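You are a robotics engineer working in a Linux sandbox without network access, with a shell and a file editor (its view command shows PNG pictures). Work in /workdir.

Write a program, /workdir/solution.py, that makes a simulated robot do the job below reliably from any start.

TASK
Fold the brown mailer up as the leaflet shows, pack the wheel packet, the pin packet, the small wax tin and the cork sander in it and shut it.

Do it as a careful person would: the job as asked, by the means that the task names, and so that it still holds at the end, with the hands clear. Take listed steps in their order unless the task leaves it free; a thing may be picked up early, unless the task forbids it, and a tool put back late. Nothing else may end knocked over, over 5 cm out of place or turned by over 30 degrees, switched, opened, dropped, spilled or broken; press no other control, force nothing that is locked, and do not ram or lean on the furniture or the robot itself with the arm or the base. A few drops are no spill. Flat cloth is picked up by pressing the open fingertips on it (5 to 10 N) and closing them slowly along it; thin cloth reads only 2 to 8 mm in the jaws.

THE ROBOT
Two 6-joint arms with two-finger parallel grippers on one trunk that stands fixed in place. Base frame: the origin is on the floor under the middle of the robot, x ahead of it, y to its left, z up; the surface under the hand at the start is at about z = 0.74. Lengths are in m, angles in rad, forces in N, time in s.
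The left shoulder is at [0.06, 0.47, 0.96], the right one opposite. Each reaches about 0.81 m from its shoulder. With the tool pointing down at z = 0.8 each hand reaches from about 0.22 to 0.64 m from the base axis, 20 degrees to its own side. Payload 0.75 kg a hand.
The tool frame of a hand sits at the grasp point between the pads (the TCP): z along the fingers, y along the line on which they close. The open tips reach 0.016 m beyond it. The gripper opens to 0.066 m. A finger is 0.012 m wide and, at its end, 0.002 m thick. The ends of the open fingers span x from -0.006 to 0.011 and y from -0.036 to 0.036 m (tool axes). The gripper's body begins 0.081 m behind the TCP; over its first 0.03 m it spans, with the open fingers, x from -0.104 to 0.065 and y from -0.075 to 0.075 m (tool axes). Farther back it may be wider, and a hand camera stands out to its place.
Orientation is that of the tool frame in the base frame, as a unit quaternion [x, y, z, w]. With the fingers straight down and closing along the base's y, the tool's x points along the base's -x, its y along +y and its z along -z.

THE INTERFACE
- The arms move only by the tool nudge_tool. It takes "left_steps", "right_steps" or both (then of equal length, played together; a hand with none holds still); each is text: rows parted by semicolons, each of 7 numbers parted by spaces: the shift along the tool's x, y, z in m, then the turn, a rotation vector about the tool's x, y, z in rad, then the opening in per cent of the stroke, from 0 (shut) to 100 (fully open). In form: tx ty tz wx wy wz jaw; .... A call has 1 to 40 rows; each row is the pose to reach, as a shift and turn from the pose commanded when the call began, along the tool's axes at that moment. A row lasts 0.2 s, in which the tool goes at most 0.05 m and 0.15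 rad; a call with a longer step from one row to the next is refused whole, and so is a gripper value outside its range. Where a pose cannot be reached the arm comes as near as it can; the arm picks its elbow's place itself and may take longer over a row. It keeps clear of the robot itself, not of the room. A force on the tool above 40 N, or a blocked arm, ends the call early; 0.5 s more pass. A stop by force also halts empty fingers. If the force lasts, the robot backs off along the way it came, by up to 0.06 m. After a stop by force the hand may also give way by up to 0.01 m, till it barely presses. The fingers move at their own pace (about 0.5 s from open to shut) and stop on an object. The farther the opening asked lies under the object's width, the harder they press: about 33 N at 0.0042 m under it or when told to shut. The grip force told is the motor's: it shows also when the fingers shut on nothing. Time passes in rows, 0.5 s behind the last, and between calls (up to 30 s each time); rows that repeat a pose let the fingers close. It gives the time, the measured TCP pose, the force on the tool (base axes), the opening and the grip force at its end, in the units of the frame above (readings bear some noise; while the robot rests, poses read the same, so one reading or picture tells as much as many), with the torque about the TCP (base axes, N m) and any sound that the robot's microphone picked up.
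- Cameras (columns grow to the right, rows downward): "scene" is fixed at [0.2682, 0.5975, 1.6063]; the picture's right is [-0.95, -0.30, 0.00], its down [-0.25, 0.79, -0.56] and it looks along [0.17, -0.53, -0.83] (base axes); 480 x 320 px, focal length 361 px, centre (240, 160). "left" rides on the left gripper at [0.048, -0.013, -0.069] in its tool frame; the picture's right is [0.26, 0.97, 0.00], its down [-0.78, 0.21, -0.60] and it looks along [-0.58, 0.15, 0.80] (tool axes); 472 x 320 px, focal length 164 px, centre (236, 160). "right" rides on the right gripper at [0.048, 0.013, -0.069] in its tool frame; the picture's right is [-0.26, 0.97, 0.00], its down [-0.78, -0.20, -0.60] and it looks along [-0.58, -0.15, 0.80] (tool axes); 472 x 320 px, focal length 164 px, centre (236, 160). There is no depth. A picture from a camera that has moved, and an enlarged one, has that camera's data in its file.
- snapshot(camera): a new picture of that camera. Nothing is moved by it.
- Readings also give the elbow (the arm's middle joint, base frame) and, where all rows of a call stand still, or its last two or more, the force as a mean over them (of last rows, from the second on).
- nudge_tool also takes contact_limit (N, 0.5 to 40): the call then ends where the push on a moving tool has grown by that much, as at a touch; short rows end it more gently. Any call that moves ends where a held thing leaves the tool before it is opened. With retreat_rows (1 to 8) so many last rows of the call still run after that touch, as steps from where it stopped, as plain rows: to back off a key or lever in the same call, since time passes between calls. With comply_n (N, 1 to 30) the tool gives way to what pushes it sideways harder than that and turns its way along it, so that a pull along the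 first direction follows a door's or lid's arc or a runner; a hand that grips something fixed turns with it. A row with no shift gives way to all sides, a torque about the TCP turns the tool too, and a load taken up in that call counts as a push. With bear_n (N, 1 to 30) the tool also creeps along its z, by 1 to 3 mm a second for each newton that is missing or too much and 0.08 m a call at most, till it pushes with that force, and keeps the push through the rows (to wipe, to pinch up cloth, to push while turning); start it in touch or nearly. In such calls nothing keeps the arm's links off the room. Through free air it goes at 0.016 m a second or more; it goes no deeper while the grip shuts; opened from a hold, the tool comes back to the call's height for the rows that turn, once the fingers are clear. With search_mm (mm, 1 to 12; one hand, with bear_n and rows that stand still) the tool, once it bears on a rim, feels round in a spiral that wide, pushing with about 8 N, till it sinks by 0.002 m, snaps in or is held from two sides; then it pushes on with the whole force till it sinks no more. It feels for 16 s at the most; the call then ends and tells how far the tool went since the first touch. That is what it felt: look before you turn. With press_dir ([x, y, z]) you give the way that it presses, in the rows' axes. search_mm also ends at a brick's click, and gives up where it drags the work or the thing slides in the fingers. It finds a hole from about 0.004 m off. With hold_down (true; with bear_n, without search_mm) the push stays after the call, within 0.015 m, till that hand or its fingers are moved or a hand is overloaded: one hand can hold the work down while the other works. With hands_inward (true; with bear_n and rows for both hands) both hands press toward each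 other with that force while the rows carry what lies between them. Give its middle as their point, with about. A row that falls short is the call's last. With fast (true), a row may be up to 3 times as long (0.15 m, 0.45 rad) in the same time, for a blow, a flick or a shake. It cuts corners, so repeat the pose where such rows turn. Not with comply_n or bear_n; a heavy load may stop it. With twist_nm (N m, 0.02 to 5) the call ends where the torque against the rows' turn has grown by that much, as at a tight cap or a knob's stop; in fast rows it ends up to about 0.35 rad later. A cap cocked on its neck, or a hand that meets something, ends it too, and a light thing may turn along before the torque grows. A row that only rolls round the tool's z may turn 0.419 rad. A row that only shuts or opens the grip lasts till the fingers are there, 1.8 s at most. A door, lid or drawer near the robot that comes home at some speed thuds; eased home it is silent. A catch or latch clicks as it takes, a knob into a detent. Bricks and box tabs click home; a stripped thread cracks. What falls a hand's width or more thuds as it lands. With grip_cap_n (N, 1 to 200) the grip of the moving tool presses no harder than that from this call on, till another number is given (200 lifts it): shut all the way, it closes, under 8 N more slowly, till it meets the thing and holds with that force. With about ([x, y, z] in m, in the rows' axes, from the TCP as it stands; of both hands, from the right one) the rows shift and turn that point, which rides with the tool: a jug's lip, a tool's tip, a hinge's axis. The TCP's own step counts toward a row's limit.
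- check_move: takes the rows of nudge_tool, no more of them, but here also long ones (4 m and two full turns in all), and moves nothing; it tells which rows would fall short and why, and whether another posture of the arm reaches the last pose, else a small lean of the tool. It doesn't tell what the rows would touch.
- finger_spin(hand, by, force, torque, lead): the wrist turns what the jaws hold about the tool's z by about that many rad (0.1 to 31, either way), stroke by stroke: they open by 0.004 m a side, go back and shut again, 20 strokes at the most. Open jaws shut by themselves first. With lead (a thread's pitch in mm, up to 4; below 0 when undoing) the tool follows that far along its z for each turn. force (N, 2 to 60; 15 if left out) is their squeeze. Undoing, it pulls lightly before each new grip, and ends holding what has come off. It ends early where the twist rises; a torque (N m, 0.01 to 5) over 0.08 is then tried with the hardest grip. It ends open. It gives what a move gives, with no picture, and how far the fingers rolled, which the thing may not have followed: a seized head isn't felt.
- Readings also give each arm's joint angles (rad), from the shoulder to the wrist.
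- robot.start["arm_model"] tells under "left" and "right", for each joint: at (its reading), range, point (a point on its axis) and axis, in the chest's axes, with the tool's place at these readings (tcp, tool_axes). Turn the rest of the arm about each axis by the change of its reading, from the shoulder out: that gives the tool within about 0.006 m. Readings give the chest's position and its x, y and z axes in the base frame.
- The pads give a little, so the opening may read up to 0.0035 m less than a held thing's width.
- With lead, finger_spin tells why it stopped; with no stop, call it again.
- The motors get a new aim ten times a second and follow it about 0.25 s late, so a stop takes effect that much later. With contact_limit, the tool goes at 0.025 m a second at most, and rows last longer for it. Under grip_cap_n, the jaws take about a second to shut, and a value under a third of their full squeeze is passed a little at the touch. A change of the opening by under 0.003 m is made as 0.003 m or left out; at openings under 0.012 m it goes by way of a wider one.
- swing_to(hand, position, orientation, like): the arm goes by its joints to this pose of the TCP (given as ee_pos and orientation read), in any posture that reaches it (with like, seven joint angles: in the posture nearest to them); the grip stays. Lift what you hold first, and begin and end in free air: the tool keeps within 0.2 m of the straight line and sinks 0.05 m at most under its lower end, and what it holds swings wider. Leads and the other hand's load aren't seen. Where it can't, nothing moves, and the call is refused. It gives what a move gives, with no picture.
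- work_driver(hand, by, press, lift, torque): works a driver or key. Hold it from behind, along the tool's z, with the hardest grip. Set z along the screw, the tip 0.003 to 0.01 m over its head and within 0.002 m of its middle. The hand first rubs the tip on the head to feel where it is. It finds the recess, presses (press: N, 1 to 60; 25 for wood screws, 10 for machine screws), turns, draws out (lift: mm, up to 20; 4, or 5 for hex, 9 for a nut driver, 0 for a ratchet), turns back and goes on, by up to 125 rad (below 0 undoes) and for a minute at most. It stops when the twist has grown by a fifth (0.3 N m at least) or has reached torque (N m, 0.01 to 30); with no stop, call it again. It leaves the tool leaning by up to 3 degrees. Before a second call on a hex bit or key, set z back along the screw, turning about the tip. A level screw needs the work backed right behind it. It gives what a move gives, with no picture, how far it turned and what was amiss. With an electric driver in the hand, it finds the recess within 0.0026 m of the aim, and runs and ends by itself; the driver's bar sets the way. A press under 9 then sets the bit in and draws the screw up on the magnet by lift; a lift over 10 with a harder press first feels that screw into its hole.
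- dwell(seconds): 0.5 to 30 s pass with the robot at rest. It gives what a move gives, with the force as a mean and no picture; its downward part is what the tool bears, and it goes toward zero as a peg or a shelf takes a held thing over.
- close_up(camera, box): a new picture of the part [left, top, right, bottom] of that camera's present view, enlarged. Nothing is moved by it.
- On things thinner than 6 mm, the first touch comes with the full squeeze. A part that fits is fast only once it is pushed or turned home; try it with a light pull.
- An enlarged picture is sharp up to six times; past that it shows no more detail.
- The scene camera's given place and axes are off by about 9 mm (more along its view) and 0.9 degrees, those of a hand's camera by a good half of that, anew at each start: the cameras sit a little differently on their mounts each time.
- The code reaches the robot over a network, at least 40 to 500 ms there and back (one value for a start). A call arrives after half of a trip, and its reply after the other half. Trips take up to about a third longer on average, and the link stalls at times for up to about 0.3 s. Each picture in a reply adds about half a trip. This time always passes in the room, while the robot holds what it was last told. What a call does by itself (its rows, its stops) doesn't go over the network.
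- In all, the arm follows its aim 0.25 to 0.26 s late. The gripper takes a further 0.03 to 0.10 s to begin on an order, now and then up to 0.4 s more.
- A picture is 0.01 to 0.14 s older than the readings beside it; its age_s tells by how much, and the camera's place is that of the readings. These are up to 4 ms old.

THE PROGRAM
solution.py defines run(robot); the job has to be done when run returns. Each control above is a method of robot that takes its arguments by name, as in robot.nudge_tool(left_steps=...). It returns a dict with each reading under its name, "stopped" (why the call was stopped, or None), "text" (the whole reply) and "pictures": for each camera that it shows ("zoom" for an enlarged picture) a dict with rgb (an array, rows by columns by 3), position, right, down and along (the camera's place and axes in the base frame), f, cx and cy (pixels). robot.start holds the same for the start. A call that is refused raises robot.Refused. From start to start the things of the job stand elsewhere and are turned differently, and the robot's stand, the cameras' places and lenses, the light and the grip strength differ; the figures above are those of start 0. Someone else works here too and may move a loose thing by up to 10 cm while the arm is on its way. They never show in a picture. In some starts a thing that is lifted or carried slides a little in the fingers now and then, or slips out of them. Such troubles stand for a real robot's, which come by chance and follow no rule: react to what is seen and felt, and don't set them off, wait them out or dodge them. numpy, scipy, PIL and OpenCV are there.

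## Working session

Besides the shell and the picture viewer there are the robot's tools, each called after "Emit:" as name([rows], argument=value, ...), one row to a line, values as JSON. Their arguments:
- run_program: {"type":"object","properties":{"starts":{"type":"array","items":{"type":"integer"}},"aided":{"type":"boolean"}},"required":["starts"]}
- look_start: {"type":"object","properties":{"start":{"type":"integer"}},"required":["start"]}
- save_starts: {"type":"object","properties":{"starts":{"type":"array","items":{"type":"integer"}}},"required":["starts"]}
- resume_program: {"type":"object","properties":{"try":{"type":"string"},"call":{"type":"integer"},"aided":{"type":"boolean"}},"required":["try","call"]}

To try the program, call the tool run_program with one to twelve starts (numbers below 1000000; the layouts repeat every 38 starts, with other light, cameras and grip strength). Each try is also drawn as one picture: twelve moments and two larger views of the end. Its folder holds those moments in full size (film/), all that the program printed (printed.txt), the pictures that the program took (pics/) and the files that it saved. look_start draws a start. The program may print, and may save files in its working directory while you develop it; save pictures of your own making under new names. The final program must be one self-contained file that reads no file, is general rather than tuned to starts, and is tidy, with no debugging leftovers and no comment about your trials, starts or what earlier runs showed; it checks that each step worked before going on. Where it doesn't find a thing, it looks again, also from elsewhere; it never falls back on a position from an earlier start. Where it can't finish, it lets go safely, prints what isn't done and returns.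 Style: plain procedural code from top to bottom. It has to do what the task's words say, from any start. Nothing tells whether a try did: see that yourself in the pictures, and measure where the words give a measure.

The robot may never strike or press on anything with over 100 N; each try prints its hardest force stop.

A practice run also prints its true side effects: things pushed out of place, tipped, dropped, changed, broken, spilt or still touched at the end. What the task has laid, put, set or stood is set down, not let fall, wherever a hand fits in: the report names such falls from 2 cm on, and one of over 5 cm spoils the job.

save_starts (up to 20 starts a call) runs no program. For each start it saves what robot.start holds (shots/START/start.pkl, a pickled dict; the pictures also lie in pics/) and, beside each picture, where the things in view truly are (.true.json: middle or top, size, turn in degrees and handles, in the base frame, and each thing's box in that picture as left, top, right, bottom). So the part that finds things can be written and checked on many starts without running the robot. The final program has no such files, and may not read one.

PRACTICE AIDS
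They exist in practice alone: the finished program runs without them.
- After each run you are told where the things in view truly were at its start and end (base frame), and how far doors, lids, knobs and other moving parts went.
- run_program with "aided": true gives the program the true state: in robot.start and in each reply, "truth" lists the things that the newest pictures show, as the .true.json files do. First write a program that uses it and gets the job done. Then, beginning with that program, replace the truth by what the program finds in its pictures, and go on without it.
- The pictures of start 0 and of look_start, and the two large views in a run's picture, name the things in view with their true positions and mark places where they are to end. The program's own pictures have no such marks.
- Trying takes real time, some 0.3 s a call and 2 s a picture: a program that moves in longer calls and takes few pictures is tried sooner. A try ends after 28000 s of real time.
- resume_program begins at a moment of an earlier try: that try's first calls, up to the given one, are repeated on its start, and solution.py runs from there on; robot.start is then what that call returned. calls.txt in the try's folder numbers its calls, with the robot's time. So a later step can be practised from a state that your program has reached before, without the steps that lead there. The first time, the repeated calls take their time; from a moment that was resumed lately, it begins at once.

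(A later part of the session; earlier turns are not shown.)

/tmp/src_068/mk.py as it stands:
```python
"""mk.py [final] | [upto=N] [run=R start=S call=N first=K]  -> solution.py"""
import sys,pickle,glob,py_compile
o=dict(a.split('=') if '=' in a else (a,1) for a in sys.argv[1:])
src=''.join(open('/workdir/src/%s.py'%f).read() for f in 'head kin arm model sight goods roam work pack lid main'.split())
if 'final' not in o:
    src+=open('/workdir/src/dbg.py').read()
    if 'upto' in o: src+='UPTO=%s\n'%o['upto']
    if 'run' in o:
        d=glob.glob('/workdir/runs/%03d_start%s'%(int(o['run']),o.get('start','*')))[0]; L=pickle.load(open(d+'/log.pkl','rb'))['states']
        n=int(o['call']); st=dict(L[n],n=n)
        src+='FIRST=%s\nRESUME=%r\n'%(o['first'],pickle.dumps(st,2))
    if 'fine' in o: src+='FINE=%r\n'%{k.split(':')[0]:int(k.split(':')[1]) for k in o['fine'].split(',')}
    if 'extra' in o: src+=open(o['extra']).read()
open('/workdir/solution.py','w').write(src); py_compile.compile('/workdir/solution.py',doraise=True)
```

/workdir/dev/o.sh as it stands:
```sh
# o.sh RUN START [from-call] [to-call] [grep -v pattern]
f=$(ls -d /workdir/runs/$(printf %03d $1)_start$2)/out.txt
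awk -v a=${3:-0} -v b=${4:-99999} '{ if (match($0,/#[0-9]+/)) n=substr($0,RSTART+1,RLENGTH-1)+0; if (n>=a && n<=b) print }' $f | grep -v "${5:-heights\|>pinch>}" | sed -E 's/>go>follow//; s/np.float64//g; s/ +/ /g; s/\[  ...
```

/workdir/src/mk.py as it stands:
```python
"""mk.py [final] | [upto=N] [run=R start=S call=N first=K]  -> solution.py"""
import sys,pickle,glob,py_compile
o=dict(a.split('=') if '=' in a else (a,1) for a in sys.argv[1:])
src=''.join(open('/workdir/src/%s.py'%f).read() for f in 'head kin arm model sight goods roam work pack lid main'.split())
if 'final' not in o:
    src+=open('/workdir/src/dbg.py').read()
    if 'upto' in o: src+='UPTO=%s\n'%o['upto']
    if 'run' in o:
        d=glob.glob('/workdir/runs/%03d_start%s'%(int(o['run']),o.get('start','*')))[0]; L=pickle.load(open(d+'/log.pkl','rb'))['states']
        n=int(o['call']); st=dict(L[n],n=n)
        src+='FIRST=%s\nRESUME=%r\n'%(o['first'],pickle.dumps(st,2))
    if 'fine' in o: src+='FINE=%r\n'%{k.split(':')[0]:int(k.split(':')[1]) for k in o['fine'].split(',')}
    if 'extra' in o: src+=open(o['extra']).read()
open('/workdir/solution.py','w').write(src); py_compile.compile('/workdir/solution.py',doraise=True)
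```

```bash
cd /workdir; W=150 dev/o.sh 72 28 757 999 'MATCH.* 3 \|grip\|travel' | tail -32; n=$(grep LOOK runs/072_start28/out.txt | tail -1 | sed 's/#\([0-9]*\).*/\1/'); echo $n; python3 src/mk.py run=72 start=28 call=$n first=15
```

```text
#772 MATCH wheel packet 1 30 0.93 [424. -212. 774.] 126 err [1. 1. 0.] -0
 #773 move_thing r [-523.5 -174.8 44.3] F1,0,1 g55.8 | box 1 -1 -0 y-1 t0 
 #774 move_thing r [-524.6 -177.8 24.7] F0,0,1 g49.8 | box 1 -1 -0 y-1 t0 
 #777 move_thing r [-253.7 16.8 50.5] F-12,2,0 g34.7 | box 1 -1 -0 y-1 t0 wheel packet=[-254. 18. 53.] y45 t0 
 #778 move_thing r [-254. 14.1 6.7] F3,0,4 g34.7 | box 1 -1 -0 y-1 t0 wheel packet=[-255. 16. 9.] y45 t0 
 #780 move_thing>away r [-265. 23.4 87.5] F10,-1,-1 g41.8 | box 1 -1 -0 y-1 t0 
#794 MATCH wheel packet 1 30 0.90 [306. 99. 758.] 44 err [-2. -0. 0.] -0
 #795 move_thing l [-256.4 16.1 27.8] F-1,-1,2 g65.6 | box 1 -1 -0 y-1 t0 
 #796 move_thing l [-255.6 16.8 8.4] F-1,-1,1 g65.6 | box 1 -1 -0 y-1 t0 
 #799 move_thing l [-29.1 -18.5 82.8] F0,-6,-2 g50.5 | box 1 -1 -0 y-1 t0 wheel packet=[-27. -21. 83.] y75 t0 
 #800 move_thing l [-28.3 -17.5 11.3] F0,0,5 g50.5 | box 1 -1 -0 y-1 t0 wheel packet=[-27. -20. 12.] y76 t0 
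 #802 move_thing>away l [-28.8 -24. 92.9] F0,1,-4 g58.6 | box 1 -1 -0 y-1 t0 
#808 LOOK ok (945, 18) 0.390 0.341 -285.1 | box 0 -1 -0 y-1 t0 
#817 STEP pack cork sander
#842 MATCH cork sander 1 30 0.79 [308. -191. 774.] 120 err [1. 0. 0.] 0
 #843 move_thing r [-533.2 -57.3 44.5] F1,0,1 g45.6 | box 0 -1 -0 y-1 t0 
 #844 move_thing r [-534.5 -59.4 25.1] F1,0,2 g39.6 | box 0 -1 -0 y-1 t0 
 #847 move_thing r [-255.2 15.6 50.7] F-13,2,1 g25.2 | box 0 -1 -0 y-1 t0 cork sander=[-257. 17. 54.] y44 t0 
 #848 move_thing r [-254.6 14.5 6.6] F3,0,2 g25.2 | box 0 -1 -0 y-1 t0 cork sander=[-256. 17. 10.] y44 t0 
 #850 move_thing>away r [-264.7 22.8 88.8] F13,0,-2 g32.2 | box 0 -1 -0 y-1 t0 
#864 MATCH cork sander 1 30 0.87 [305. 97. 758.] 44 err [-2. -1. 0.] 0
 #865 move_thing l [-258.4 15.4 29.5] F0,-1,1 g66.0 | box 0 -1 -0 y-1 t0 
 #866 move_thing l [-258.6 18.1 9.3] F-1,-2,2 g62.0 | box 0 -1 -0 y-1 t0 
 #869 move_thing l [32.7 -16.5 82.3] F0,6,0 g47.2 | box 0 -1 -0 y-1 t0 cork sander=[ 35. -17. 81.] y74 t1 
 #870 move_thing l [31.8 -17.1 13.2] F0,0,7 g47.2 | box 0 -1 -0 y-1 t0 cork sander=[ 33. -18. 12.] y75 t0 
 #872 move_thing>away l [31.8 -22.6 90.9] F-1,1,-3 g54.2 | box 0 -1 -0 y-1 t0 
#878 LOOK ok (940, 16) 0.390 0.341 -285.2 | box 1 -1 -0 y-1 t0 
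The mailer is folded, packed and shut.
878
```

Emit:
resume_program(try="072_start28", call=878, aided=true)

```text
start 28: the program ran to its end; ended at 2412 s after 402 calls; force stops 0; side effects: none; picture: runs/073_start28/film.png
truly, at the start (base frame, m): brown mailer middle [0.343, 0.082, 0.741], turned -127.0 degrees; wheel packet middle [0.423, -0.213, 0.765], turned -54.0 degrees; brown mailer inside top [0.346, 0.08, 0.743], turned -127.0 degrees; pin packet middle [0.369, -0.259, 0.765], turned -41.0 degrees; small wax tin middle [0.36, -0.143, 0.765], turned -138.0 degrees; cork sander middle [0.307, -0.191, 0.765], turned -60.0 degrees; goods board middle [0.366, -0.2, 0.748], turned -138.0 degrees; brown mailer back wall middle [0.412, 0.031, 0.741], turned to -0.0 degrees (shut 90.0, open 0.0); brown mailer right lid wing middle [0.419, -0.102, 0.741], turned to 0.0 degrees (shut 90.0, open 0.0); brown mailer front wall middle [0.275, 0.133, 0.741], turned to 0.0 degrees (shut 90.0, open 0.0); brown mailer right outer wall middle [0.27, -0.016, 0.741], turned to -0.0 degrees (shut 90.0, open 0.0); brown mailer right back ear middle [0.342, -0.06, 0.741], turned to 0.0 degrees (shut 90.0, open 0.0); brown mailer left outer wall middle [0.416, 0.18, 0.741], turned to -0.0 degrees (shut 90.0, open 0.0); brown mailer right wall top middle [0.251, -0.042, 0.741], turned to 0.0 degrees (shut 90.0, open 0.0); brown mailer left back ear middle [0.479, 0.124, 0.741], turned to 0.0 degrees (shut 90.0, open 0.0); brown mailer lid middle [0.479, -0.019, 0.741], turned to -0.0 degrees (shut 90.0, open 0.0)
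truly, at the end (base frame, m): brown mailer middle [0.264, 0.255, 0.741], turned -91.0 degrees; wheel packet middle [0.251, 0.294, 0.752], turned -91.0 degrees; brown mailer inside top [0.268, 0.254, 0.743], turned -91.0 degrees; pin packet middle [0.307, 0.29, 0.752], turned -90.0 degrees; cork sander middle [0.254, 0.217, 0.752], turned -90.0 degrees; goods board middle [0.366, -0.2, 0.748], turned -138.0 degrees; brown mailer left inner wall middle [0.265, 0.341, 0.771], turned to 88.5 degrees (shut 90.0, open 0.0); brown mailer lid middle [0.276, 0.254, 0.832], turned to 52.4 degrees (shut 90.0, open 0.0); brown mailer tuck flap middle [0.209, 0.255, 0.855], turned to 59.5 degrees (shut 90.0, open 0.0); brown mailer back wall middle [0.32, 0.254, 0.771], turned to 90.8 degrees (shut 90.0, open 0.0); brown mailer front wall middle [0.208, 0.255, 0.77], turned to 90.7 degrees (shut 90.0, open 0.0)
truly, parts that move: brown mailer back wall turns from 90 (shut) to 0 (open) degrees: -0 at the start, -0 to 91.4 on the way, 90.8 at the end; brown mailer right lid wing turns from 90 (shut) to 0 (open) degrees: 0 at the start, 0 to 155.4 on the way, 89.7 at the end; brown mailer front wall turns from 90 (shut) to 0 (open) degrees: 0 at the start, 0 to 91.4 on the way, 90.7 at the end; brown mailer right outer wall turns from 90 (shut) to 0 (open) degrees: -0 at the start, -0 to 90.5 on the way, 89.5 at the end; brown mailer right back ear turns from 90 (shut) to 0 (open) degrees: 0 at the start, 0 to 90.1 on the way, 89.5 at the end; brown mailer left outer wall turns from 90 (shut) to 0 (open) degrees: -0 at the start, -0 to 90.5 on the way, 89.5 at the end; brown mailer right wall top turns from 90 (shut) to 0 (open) degrees: 0 at the start, 0 to 94.9 on the way, 92.9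 at the end; brown mailer left back ear turns from 90 (shut) to 0 (open) degrees: 0 at the start, 0 to 0 on the way, 0 at the end
Trouble: a move of the left arm fell short
Trouble: a move of the left arm fell short
Trouble: a move of the right arm fell short
Not done: shut the lid
```

```bash
cd /workdir; W=150 dev/o.sh 73 28 878 1999 'move_mailer\|carry\|pinch\|gaze'| head -110
```

```text
#884 LOOK ok (888, 30) 0.390 0.341 -285.3 | box 1 -1 -0 y-1 t0 
 #886 approach l [88.5 -17.1 72.9] F0,-1,2 g36.0 | box 1 -1 -0 y-1 t0 
 #887 approach l [89.8 -16.8 33.3] F1,-1,2 g36.0 | box 1 -1 -0 y-1 t0 innerL=86 
 #891 grip l [88.6 -18.1 34.5] F1,6,0 g36.4 | box -0 -3 -0 y0 t0 
 #892 away l [89.6 -18.7 105.9] F0,1,-4 g36.4 | box -0 -3 -0 y0 t0 
#898 LOOK ok (906, 42) 0.392 0.238 -284.4 | box 1 -0 -0 y-1 t0 
#898 STEP fold_wing 1
 #900 hold_down>travel r [-113.6 -14.4 119.2] F-8,0,1 g50.2 | box 1 -0 -0 y-1 t0 outerL=90 
 #908 hold_down>bear r [-80.1 -13.9 59.6] F-4,1,12 g50.2 | box -3 -1 -0 y-1 t0 wheel packet=[-31. -20. 12.] y76 t0 pin packet=[-30. 27. 12.] y76 t0 sm
#914 LOOK ok (896, 54) 0.393 0.235 -285.0 | box 1 0 -0 y0 t0 
 #916 approach l [140.2 61.8 126. ] F0,-1,2 g66.0 | box 1 0 -0 y0 t0 
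 #917 approach l [88.8 60.8 127.3] F0,-3,-1 g66.0 | box 1 0 -0 y0 t0 
 #918 follow l [86.5 43.7 137.3] F0,-6,0 g63.4 | box 1 -1 -0 y0 t0 wingR=53 
 #919 follow l [87.3 45.6 136.8] F0,-7,-1 g63.4 | box 1 -1 -0 y0 t0 
 #920 away l [85.8 31. 183.2] F0,0,-3 g63.4 | box 1 -1 -0 y0 t0 
 #921 away l [166.1 30.8 182.3] F0,6,-1 g63.4 | box 1 -1 -0 y0 t0 
#927 LOOK ok (915, 37) 0.393 0.236 -285.1 | box 1 -0 -0 y0 t0 wingR=54(53)
 #929 approach l [103.6 82.2 140. ] F0,0,2 g59.4 | box 1 -0 -0 y0 t0 
 #930 approach l [84. 54.4 139.3] F1,5,0 g59.4 | box 1 -0 -0 y0 t0 lid=2 
 #931 follow l [58.2 50.3 133.7] F0,-6,-1 g16.3 | box 1 -0 -0 y0 t0 wingR=155 lid=0 
 #932 follow l [80.2 49.2 139.6] F1,-5,-1 g57.8 | box 0 -3 -0 y-2 t0 pin packet=[-26. 26. 12.] y75 t0 small wax tin=[35. 20. 12.] y-63 t0 cork sander=
 #933 away l [130.6 81.3 168.9] F0,-4,-1 g57.8 | box 0 -3 -0 y-2 t0 
#939 LOOK ok (954, 2) 0.396 0.236 -286.3 | box 0 -0 -0 y-1 t0 wingR=91(90)
 #940 park>away r [-82.5 -11.9 75.6] F0,0,-2 g50.2 | box -6 1 -0 y-1 t0 wheel packet=[-34. -18. 12.] y74 t0 pin packet=[-33. 28. 12.] y75 t0 small wax
#948 LOOK ok (872, 33) 0.392 0.230 -286.4 | box 0 -1 -0 y-1 t0 
 #951 approach l [-91.1 -17.7 74. ] F0,0,3 g35.8 | box 0 -1 -0 y-1 t0 
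 #952 approach l [-90.3 -17.9 34.3] F0,0,2 g35.8 | box 0 -1 -0 y-1 t0 
 #957 grip l [-88.8 -16.4 34.7] F-2,-4,1 g36.5 | box 0 3 -0 y1 t0 topL=92 
 #958 away l [-89.1 -18.5 103. ] F0,0,-4 g36.5 | box 0 3 -0 y1 t0 
#964 LOOK ok (1077, 42) 0.403 0.230 -447.2 | box -0 -0 -0 y0 t0 
#964 STEP fold_wing -1
 #972 hold_down>bear r [76.8 -12.5 61.3] F7,-6,10 g50.3 | box -2 1 -0 y0 t0 
#978 LOOK ok (1030, 46) 0.406 0.233 -447.4 | box -1 0 -0 y0 t0 
 #980 approach l [-140.2 59. 127.4] F0,1,2 g66.0 | box -1 0 -0 y0 t0 
 #981 approach l [-90.5 59.3 127.6] F-2,-5,0 g66.0 | box -1 0 -0 y0 t0 
 #982 follow l [-84.6 42.4 137. ] F-1,-3,0 g62.6 | box -1 2 -0 y-1 t0 wheel packet=[-31. -16. 12.] y-87 t0 wingL=52 
 #983 follow l [-85.3 44.1 136.7] F-2,-4,0 g62.6 | box -1 2 -0 y-1 t0 
 #984 away l [-86.1 30. 183. ] F-1,0,-3 g62.6 | box -1 2 -0 y-1 t0 
 #985 away l [-164.9 29.4 183.1] F1,5,-1 g62.6 | box -1 2 -0 y-1 t0 
#991 LOOK ok (926, 78) 0.408 0.234 -447.9 | box 0 -0 -0 y-0 t0 wingL=54(52)
 #993 approach l [-103.6 81.1 139.8] F1,2,2 g59.8 | box -1 0 -0 y-0 t0 
 #994 approach l [-82.2 56.7 141.8] F1,8,-1 g59.8 | box -1 0 -0 y-0 t0 
 #995 follow l [-55.5 53.3 135.7] F-1,-6,2 g16.0 | box -1 0 -0 y-0 t0 wingL=159 lid=-2 
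 #996 follow l [-80.5 49.7 139.1] F-2,-6,-1 g57.5 | box -1 0 -0 y-0 t0 wingL=90 lid=-0 
 #997 away l [-132.1 79.9 168.8] F0,-7,-1 g57.5 | box -1 0 -0 y-0 t0 
#1003 LOOK BAD (926, 44) 0.409 0.235 -448.1 | box -0 0 -0 y0 t0 wingL=92(90)
#1006 LOOK ok (1407, 64) 0.409 0.235 -448.0 | box -0 0 -0 y0 t0 wingL=91
#1006 STEP crease_flap
 #1008 approach>travel l [-99.5 56.1 202.2] F0,1,3 g40.0 | box -0 0 -0 y0 t0 small wax tin=[34. 24. 12.] y136 t0 
 #1009 approach l [-101.5 56.8 181.5] F0,1,2 g40.0 | box -0 0 -0 y0 t0 
 #1010 approach l [1.1 56.4 182.4] F-4,-7,-1 g40.0 | box -0 0 -0 y0 t0 
 #1013 lead l [3.5 74.9 164.6] F-3,-4,4 g1.9 | box -0 0 -0 y-1 t0 cork sander=[ 32. -16. 12.] y-87 t0 flap=110 lid=-11 
 #1014 grip l [3.7 75.6 165.6] F-2,-4,4 g20.2 | box -0 0 -0 y-1 t0 flap=94 lid=-8 
 #1015 follow l [1.7 54.2 181.3] F0,0,-4 g24.2 | box -0 0 -0 y-1 t0 flap=54 lid=-1 
 #1016 away l [-0.6 6.8 216. ] F4,3,-1 g24.2 | box -0 0 -0 y-1 t0 
#1022 LOOK ok (1077, 20) 0.410 0.234 -448.3 | box -1 -1 -0 y-1 t0 lid=-1(-1) flap=52(54)
#1022 STEP shut_lid
 #1024 tuck_flap>approach l [-1. 78.2 220. ] F6,12,1 g38.0 | box -1 -1 -0 y-1 t0 
 #1025 tuck_flap>approach l [-0.1 68. 191. ] F5,10,0 g38.0 | box -1 -1 -0 y-1 t0 
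 #1026 tuck_flap>follow l [0.3 15.8 141.1] F-1,0,1 g27.4 | box -1 -1 -0 y-1 t0 flap=126 lid=16 wingR=96 back=91 the held thing left the tool; the comm
 #1027 tuck_flap>follow l [1.1 17.9 147.3] F0,-2,1 g26.6 | box -1 -1 -0 y0 t0 flap=120 wingR=94 lid=14 the held thing left the tool; the commanded pos
 #1028 tuck_flap>follow l [1.6 17.5 147.9] F-1,-2,1 g26.8 | box -1 -1 -0 y0 t0 the held thing left the tool; the commanded pose is now the measured on
 #1029 tuck_flap>follow l [2. 16.8 148. ] F0,0,2 g27.6 | box -1 -1 -0 y0 t0 flap=117 the held thing left the tool; the commanded pose is now the measu
 #1030 tuck_flap>park>away r [87.8 -16.7 69.6] F-8,5,-4 g50.2 | box 4 -5 -0 y1 t0 wheel packet=[-25. -24. 12.] y-86 t0 pin packet=[-24. 23. 12.] y-86 
 #1033 tuck_flap>follow l [3. -34.4 78.1] F0,1,3 g64.9 | box 3 -1 -0 y0 t0 wheel packet=[-27. -20. 12.] y-86 t0 pin packet=[-27. 27. 12.] y-86 t0 smal
 #1034 tuck_flap>away l [2.5 -37.9 144.9] F-1,0,-3 g64.6 | box 3 -25 -0 y0 t0 wheel packet=[-28. -44. 12.] y-87 t0 pin packet=[-26. 3. 12.] y-87 t0 sm
#1040 LOOK ok (849, 46) 0.384 0.230 -448.0 | box -1 1 -0 y0 t0 lid=30(28) flap=71(73)
 #1050 tuck_flap>hold_down>bear r [82.9 -24.3 62.9] F7,-5,13 g36.6 | box -3 2 -0 y0 t0 wheel packet=[-35. -17. 12.] y-86 t0 pin packet=[-33. 30. 12.] 
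#1056 LOOK ok (899, 49) 0.386 0.234 -447.3 | box -0 1 -0 y0 t0 
 #1058 tuck_flap>approach l [0.7 77.5 218.8] F3,5,2 g38.6 | box -1 1 -0 y0 t0 
 #1059 tuck_flap>approach l [-1.1 67.9 191.6] F4,8,0 g38.6 | box -1 1 -0 y0 t0 
 #1060 tuck_flap>follow l [1.5 5.9 137.5] F1,-1,8 g28.4 | box 2 11 -0 y-5 t0 wheel packet=[-31. -8. 12.] y-90 t0 pin packet=[-25. 40. 12.] y-90 t0 sma
 #1061 tuck_flap>park>away r [90.5 -28.6 83. ] F-3,2,-2 g37.1 | box 4 19 -0 y-8 t0 wheel packet=[-30. 2. 12.] y-93 t0 pin packet=[-23. 50. 12.] y-93 t
 #1064 tuck_flap>follow l [-2.5 -37.5 69.3] F0,2,3 g65.2 | box 4 22 -0 y-7 t0 pin packet=[-25. 53. 12.] y-92 t0 small wax tin=[42. 42. 12.] y130 t0 co
 #1065 tuck_flap>away l [1.4 -38.7 140.6] F0,0,-4 g65.0 | box 3 3 -0 y-1 t0 wheel packet=[-30. -18. 12.] y-87 t0 pin packet=[-28. 31. 12.] y-86 t0 sma
#1071 LOOK BAD (250, 461) 0.389 0.173 -448.9 | box -58 1 -0 y1 t0 lid=70(38) flap=56(75)
#1074 LOOK ok (1085, 83) 0.386 0.230 -448.5 | box -1 3 -0 y1 t0 lid=41(38) flap=75(75)
 #1085 tuck_flap>hold_down>bear r [82.1 -24.6 62.7] F3,-2,13 g37.1 | box -1 3 -0 y1 t0 wingR=94 
#1091 LOOK ok (862, 28) 0.388 0.228 -447.6 | box -1 1 -0 y-0 t0 wingR=88(100)
 #1093 tuck_flap>approach l [-0.1 78.2 222.1] F4,9,1 g38.0 | box -1 1 -0 y-0 t0 
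 #1094 tuck_flap>approach l [-1.1 68.4 191.6] F4,9,0 g38.0 | box -1 1 -0 y-0 t0 
 #1095 tuck_flap>follow l [-0.4 10.2 130.4] F5,4,0 g26.9 | box -1 1 -0 y-0 t0 lid=41 
 #1096 tuck_flap>park>away r [85.3 -27.9 79.4] F0,0,-3 g37.1 | box 3 -2 -0 y1 t0 wheel packet=[-31. -22. 12.] y-86 t0 pin packet=[-29. 28. 12.] y-86 t
 #1097 tuck_flap>park>away>settle r [86.6 -28.6 74.2] F0,0,0 g37.1 | box 3 -2 -0 y1 t0 wingR=95 
 #1098 tuck_flap>park>travel r [576.3 -62.5 209.3] F-2,5,0 g37.1 | box 3 -2 -0 y1 t0 wingR=90 
 #1099 tuck_flap>follow l [0.3 -26. 84. ] F1,8,21 g61.7 | box 4 -16 1 y-0 t0 wheel packet=[-31. -33. 12.] y-86 t0 pin packet=[-29. 17. 12.] y-85 t0 sm
 #1100 tuck_flap>away l [-1. -39.5 138.6] F-1,0,-4 g64.6 | box 3 -37 -0 y1 t0 wheel packet=[-32. -53. 12.] y-87 t0 pin packet=[-30. -2. 12.] y-86 t0 s
#1106 LOOK ok (742, 51) 0.350 0.223 -447.3 | box -1 1 -0 y0 t0 lid=51(48) flap=10(60)
 #1117 tuck_flap>hold_down>bear r [82.9 -21.1 61.6] F8,-2,13 g37.1 | box -6 1 -0 y-1 t0 wheel packet=[-41. -14. 12.] y-87 t0 pin packet=[-38. 37. 12.]
#1123 LOOK BAD (787, 226) 0.351 0.229 -447.9 | box -1 -0 -0 y-0 t0 flap=10(60)
#1126 LOOK BAD (1091, 292) 0.351 0.229 -448.3 | box -2 1 -0 y0 t0 flap=10(60)
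#1126 LOOK ok (1225, 37) 0.351 0.229 -448.2 | box -2 1 -0 y0 t0 
 #1129 tuck_flap>approach l [0.1 77.3 219.1] F1,0,2 g38.6 | box -2 1 -0 y0 t0 
 #1130 tuck_flap>approach l [0.3 67.8 191.6] F4,8,0 g38.6 | box -2 1 -0 y0 t0 wheel packet=[-37. -14. 12.] y-88 t0 
 #1131 tuck_flap>follow l [-0.3 8.2 129.7] F4,5,0 g26.6 | box -3 1 -0 y0 t0 cork sander=[ 33. -11. 12.] y-88 t0 
 #1132 tuck_flap>park>away r [93.5 -26.2 81.4] F-4,3,-3 g37.1 | box -3 1 -0 y0 t0 
 #1135 tuck_flap>follow l [-1.6 -25.5 84.5] F-3,8,29 g61.2 | box -2 -4 6 y-1 t5 wheel packet=[-37. -19. 16.] y-88 t5 pin packet=[-35. 31. 20.] y-87 t5
 #1136 tuck_flap>away l [-0.1 -39.5 138.5] F-1,1,-3 g65.0 | box -2 -20 -0 y-1 t0 wheel packet=[-38. -35. 12.] y-88 t0 pin packet=[-35. 17. 12.] y-87 t
#1142 LOOK ok (685, 98) 0.330 0.230 -448.6 | box -1 1 -0 y-0 t0 lid=53(51) flap=-2(59)
 #1151 tuck_flap>hold_down>land r [85.1 -25.2 62.4] F1,0,2 g37.1 | box -4 1 -0 y-0 t0 wheel packet=[-39. -15. 12.] y-89 t0 pin packet=[-37. 38. 12.] y
 #1154 tuck_flap>hold_down>bear r [82. -22.8 61.5] F8,-2,13 g37.1 | box -6 2 -0 y-0 t0 wheel packet=[-42. -14. 12.] y-89 t0 
#1160 LOOK BAD (760, 225) 0.332 0.237 -449.2 | box -1 0 -0 y-1 t0 flap=-2(59)
#1163 LOOK BAD (998, 296) 0.331 0.237 -449.8 | box -1 1 -0 y-0 t0 flap=-3(59)
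#1163 LOOK ok (1195, 41) 0.331 0.237 -449.6 | box -1 1 -0 y-0 t0 
 #1166 tuck_flap>approach l [-0.2 77.4 220.3] F1,0,2 g38.0 | box -2 1 -0 y-0 t0 wheel packet=[-38. -15. 12.] y-90 t0 
 #1167 tuck_flap>approach l [0.1 67.8 191.2] F3,7,0 g38.0 | box -2 1 -0 y-0 t0 
 #1168 tuck_flap>follow l [-1.7 8.7 128.8] F4,5,-1 g27.0 | box -2 1 -0 y-0 t0 
 #1169 tuck_flap>park>away r [93.8 -25.5 79.4] F-2,1,-3 g37.1 | box -2 1 -0 y-0 t0 
 #1172 tuck_flap>follow l [-1.6 -24.7 84.5] F-3,8,27 g61.3 | box -2 -4 5 y1 t4 wheel packet=[-38. -21. 15.] y-89 t4 pin packet=[-36. 31. 19.] y-88 t4 
 #1173 tuck_flap>away l [-0. -37.5 139.4] F0,0,-3 g64.7 | box -3 -18 -0 y2 t0 wheel packet=[-39. -35. 12.] y-88 t0 pin packet=[-37. 21. 12.] y-87 t0 s
```

```bash
cd /workdir; wc -l src/*.py; ls dev | head -100
```

```text
  207 src/arm.py
   94 src/dbg.py
   50 src/goods.py
   54 src/head.py
   52 src/kin.py
  123 src/lid.py
   67 src/main.py
   14 src/mk.py
  107 src/mock.py
   64 src/model.py
  123 src/pack.py
  214 src/roam.py
  200 src/sight.py
  387 src/work.py
 1756 total
arm.py
b.sh
base.py
clear.py
dbg.py
exp.py
exp_ears.py
exp_full.py
exp_walls.py
exp_wrap.py
exp_wrap2.py
exp_wrap3.py
exph.py
feas.py
flatfit.py
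fold2.py
goods.py
head.py
kin.py
ld.py
lid.py
matplotlib_free.py
mock.py
model.py
moves.py
o.sh
plot.py
py.sh
refit.py
rl.py
s.sh
sheet.py
sight.py
station.py
steps.py
sub.py
tableedge.py
top.py
view.py
vl.py
x.sh
```

```bash
cd /workdir; cat src/lid.py; cat src/main.py
```

```text
# ---------------------------------------------------------------- wings, flap and lid

def across(a, b, z):
    """The hand pointing along z, one fingertip at b and the other over or under a."""
    d = a - b
    d = d - UP * (d @ z) / z[2]
    return b + d / 2, frame(z, -d), np.linalg.norm(d) * 1000


def lid_angles(**angles):
    return {'back': BOX['back'], 'lid': BOX['lid'], **angles}


def twist_pose(su, angle, loose=0):
    """One finger in front of the lid, the other behind the wing."""
    wing = named('wing', su)
    angles = lid_angles(**{wing: angle})
    a = on_panel('lid', (su * np.interp(angle, [0, 40], [64, 55]), 185), angles, -10 - loose)
    b = on_panel(wing, (su * 116, 186), angles, np.interp(angle, [0, 90], [13, 3]) + loose)
    return across(a, b, leaning(D(-su * 0.5, 1, 0), 24))


def wing_pose(su, angle):
    """One finger behind the lid, the other outside the wing."""
    wing = named('wing', su)
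    angles, off = lid_angles(**{wing: angle}), 8 * np.cos(np.radians(angle / 2))
    a, b = on_panel('lid', (su * 56, 190), angles, off), on_panel(wing, (su * 112, 190), angles, off)
    return across(a, b, unit(D(-su * np.interp(angle, [40, 110], [0.25, 0.45]), -np.interp(angle, [40, 150], [0.24, 0]), -1)))


def fold_wing(su):
    """Twist the wing half way in, then squeeze it flat onto the lid, so that it springs back square."""
    wing = named('wing', su)
    for _ in range(5):
        if BOX[wing] > 82:
            return
        hold_down(-su)
        if BOX[wing] < 35:
            approach(twist_pose(su, 0, 10), D(su * 0.05, 0, 0), 0.02)
            follow('left', [twist_pose(su, e) for e in range(0, 116, 5)] + [twist_pose(su, e, 3) for e in range(100, 39, -10)])
            away('left', UP * 0.045 + D(0, -0.015, 0))
            away('left', D(su * 0.08, 0, 0))
            BOX[wing] = 55
        else:
            approach(wing_pose(su, 35), D(su * 0.02, 0.025, 0), 0.02)
            follow('left', [wing_pose(su, e) for e in [*range(40, 173, 3), *range(160, 59, -10)]])
            away('left', D(su * 0.05, 0.03, 0.03))
            BOX[wing] = 92
        look(wing, su=su)
    raise Trouble('a wing would not stay in')


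def crease_pose(lid, flap, jaw=0):
    """The fingers along the flap, their tips near its crease."""
    return panel_pose(('flap', (0, 238), (0, -1), -1), lid_angles(lid=lid, flap=flap), jaw)


def crease_flap():
    for _ in range(4):
        if BOX['flap'] > 42:
            return
        hold_down(1, (87, -26), 38)
        start = BOX['lid'], BOX['flap']
        approach(crease_pose(*start, 40), D(-0.1, 0, 0), 0.02)
        pinch(CARD)
        lead([crease_pose(*row) for row in stages([start, (-6, max(20, start[1])), (-14, 60), (-16, 112)], 10)])
        grip('left', 20)
        follow('left', [crease_pose(*row, 24) for row in stages([(-16, 112), (-3, 55)], 10)])
        away('left', -aim('left')[1][:, 2] * 0.06)
        BOX['flap'] = 54
        look('lid', 'flap')
    raise Trouble('the flap would not stay bent')


def flap_pose(lid, flap, tilt, wide=0):
    """One fingertip on the flap, the other on the lid or behind it."""
    angles = lid_angles(lid=lid, flap=flap)
    b = on_panel('flap', (0, 254.3), angles, 0.5)
    R = frame(leaning(D(0, 1, 0), tilt), D(0, 1, 0))
    normal = D(*fold(angles)['lid'][0][:, 2])
    gap = min(56, 1000 * (on_panel('lid', (0, 200), angles, 0.5) - b) @ normal / (R[:, 1] @ normal) + np.interp(flap, [40, 95], [20, 0]))
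    return b + R[:, 1] * (gap - wide) / 2000, R, gap + wide


TUCK = [(-3, 35, -18), (4, 60, -20), (14, 85, -24), (20, 105, -18), (24, 135, -3), (28, 135, 1),  # lid, flap, the hand's tilt
        (52, 135, 25), (62, 132, 32), (71, 122, 36)]


def tuck_flap():
    """Squeeze the flap toward the lid and bring the lid down, so that the flap enters behind the front wall."""
    hold_down(1, (87, -26), 38)
    P, R, jaw = flap_pose(*TUCK[0])
    approach((P, R, jaw), -R[:, 2] * 0.03, 0.03)
    follow('left', [flap_pose(*row) for row in stages(TUCK[:6], 6)])
    BOX.update(lid=28, flap=120)
    park('right')
    follow('left', [flap_pose(*row) for row in stages(TUCK[5:], 6)] + [flap_pose(*TUCK[-1], wide) for wide in (8, 16, 24, 30)])
    away('left', UP * 0.07)
    BOX.update(lid=71, flap=100)


def press_lid():
    P = W(0, -38, 62)
    R = handy('left', P, leaning(D(0, 1, 0), 5), D(1, 0, 0))
    travel('left', P + UP * 0.08, R, 40)
    follow('left', [(P + UP * z, R, 40) for z in np.arange(0.05, 0.001, -0.003)])
    bear('left', [(*aim('left'), 40)] * 8, 10)
    away('left', UP * 0.08)
    BOX.update(lid=90, flap=90)


def shut_lid():
    for _ in range(6):
        if BOX['lid'] > 86 and BOX['flap'] > 80:
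            return
        if BOX['lid'] > 58 and BOX['flap'] > 80:
            press_lid()
        else:
            tuck_flap()
        look('lid', 'flap')
    raise Trouble('the lid would not stay shut')


# ---------------------------------------------------------------- the job

def draw_back(h):
    if room(h, S[h]['q'], S[h]['jaw'], surroundings(h)) < 0.02:
        grip(h, min(66, S[h]['gap'] * 1000 + 12))
        away(h, UP * 0.02 - aim(h)[1][:, 2] * 0.05)


def free_hands():
    """Let go of the card and take both hands out of the way."""
    for h in SIDE:
        for move in (settle, draw_back, park):
            try:
                move(h)
            except Trouble as trouble:
                print('While drawing the %s hand back: %s' % (h, trouble))


def steps():
    first, second, packing, last = (0.41, 0.31, -124), (0.39, 0.24, 75), (0.39, 0.34, 75), (0.40, 0.23, -88)
    x = np.clip(BOX['x'] - 0.03, 0.31, 0.39)  # drawn no nearer to the leaflet than it lay
    return [('slide the blank into place', slide_blank, x),
            ('raise the back wall', raise_wall, 'back', (x, 0.32, -88), (0.40, 0.31, -100)),
            ('raise the front wall', raise_wall, 'front', (0.40, 0.31, -112), (0.40, 0.31, -112)),
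            ('fold the left ears in', fold_ears, -1),
            ('raise the left outer wall', start_side, -1, first),
            ('roll the left inner wall over', finish_side, -1, first),
            ('turn the mailer round', move_mailer, -1, (0.43, 0.30, 145), second),
            ('fold the right ears in', fold_ears, 1),
            ('raise the right outer wall', start_side, 1, second),
            ('roll the right inner wall over', finish_side, 1, second),
            ('make room beside the mailer', move_mailer, 1, packing),
            *[('pack the ' + name, pack, name) for name in SPOTS],
            ('bring the mailer back', move_mailer, 1, second),
            ('fold the right wing', fold_wing, 1),
            ('turn the mailer back', move_mailer, -1, (0.43, 0.28, -10), last),
            ('fold the left wing', fold_wing, -1),
            ('fold the flap', crease_flap),
            ('shut the lid', shut_lid)]


def attempt(step, *args):
    """Do a step; after trouble, draw back, look again and go on from what is found."""
    for again in range(3):
        try:
            if again:
                look(*CREASES)
            step(*args)
            return True
        except Trouble as trouble:
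            print('Trouble:', trouble)
            free_hands()
    return False


def run(robot):
    begin(robot)
    try:
        calibrate()
    except Trouble as trouble:
        print('Nothing is done:', trouble)
        return
    job = steps()
    while job and attempt(*job[0][1:]):
        job.pop(0)
    free_hands()
    print('Not done: ' + '; '.join(step[0] for step in job) if job else 'The mailer is folded, packed and shut.')
```

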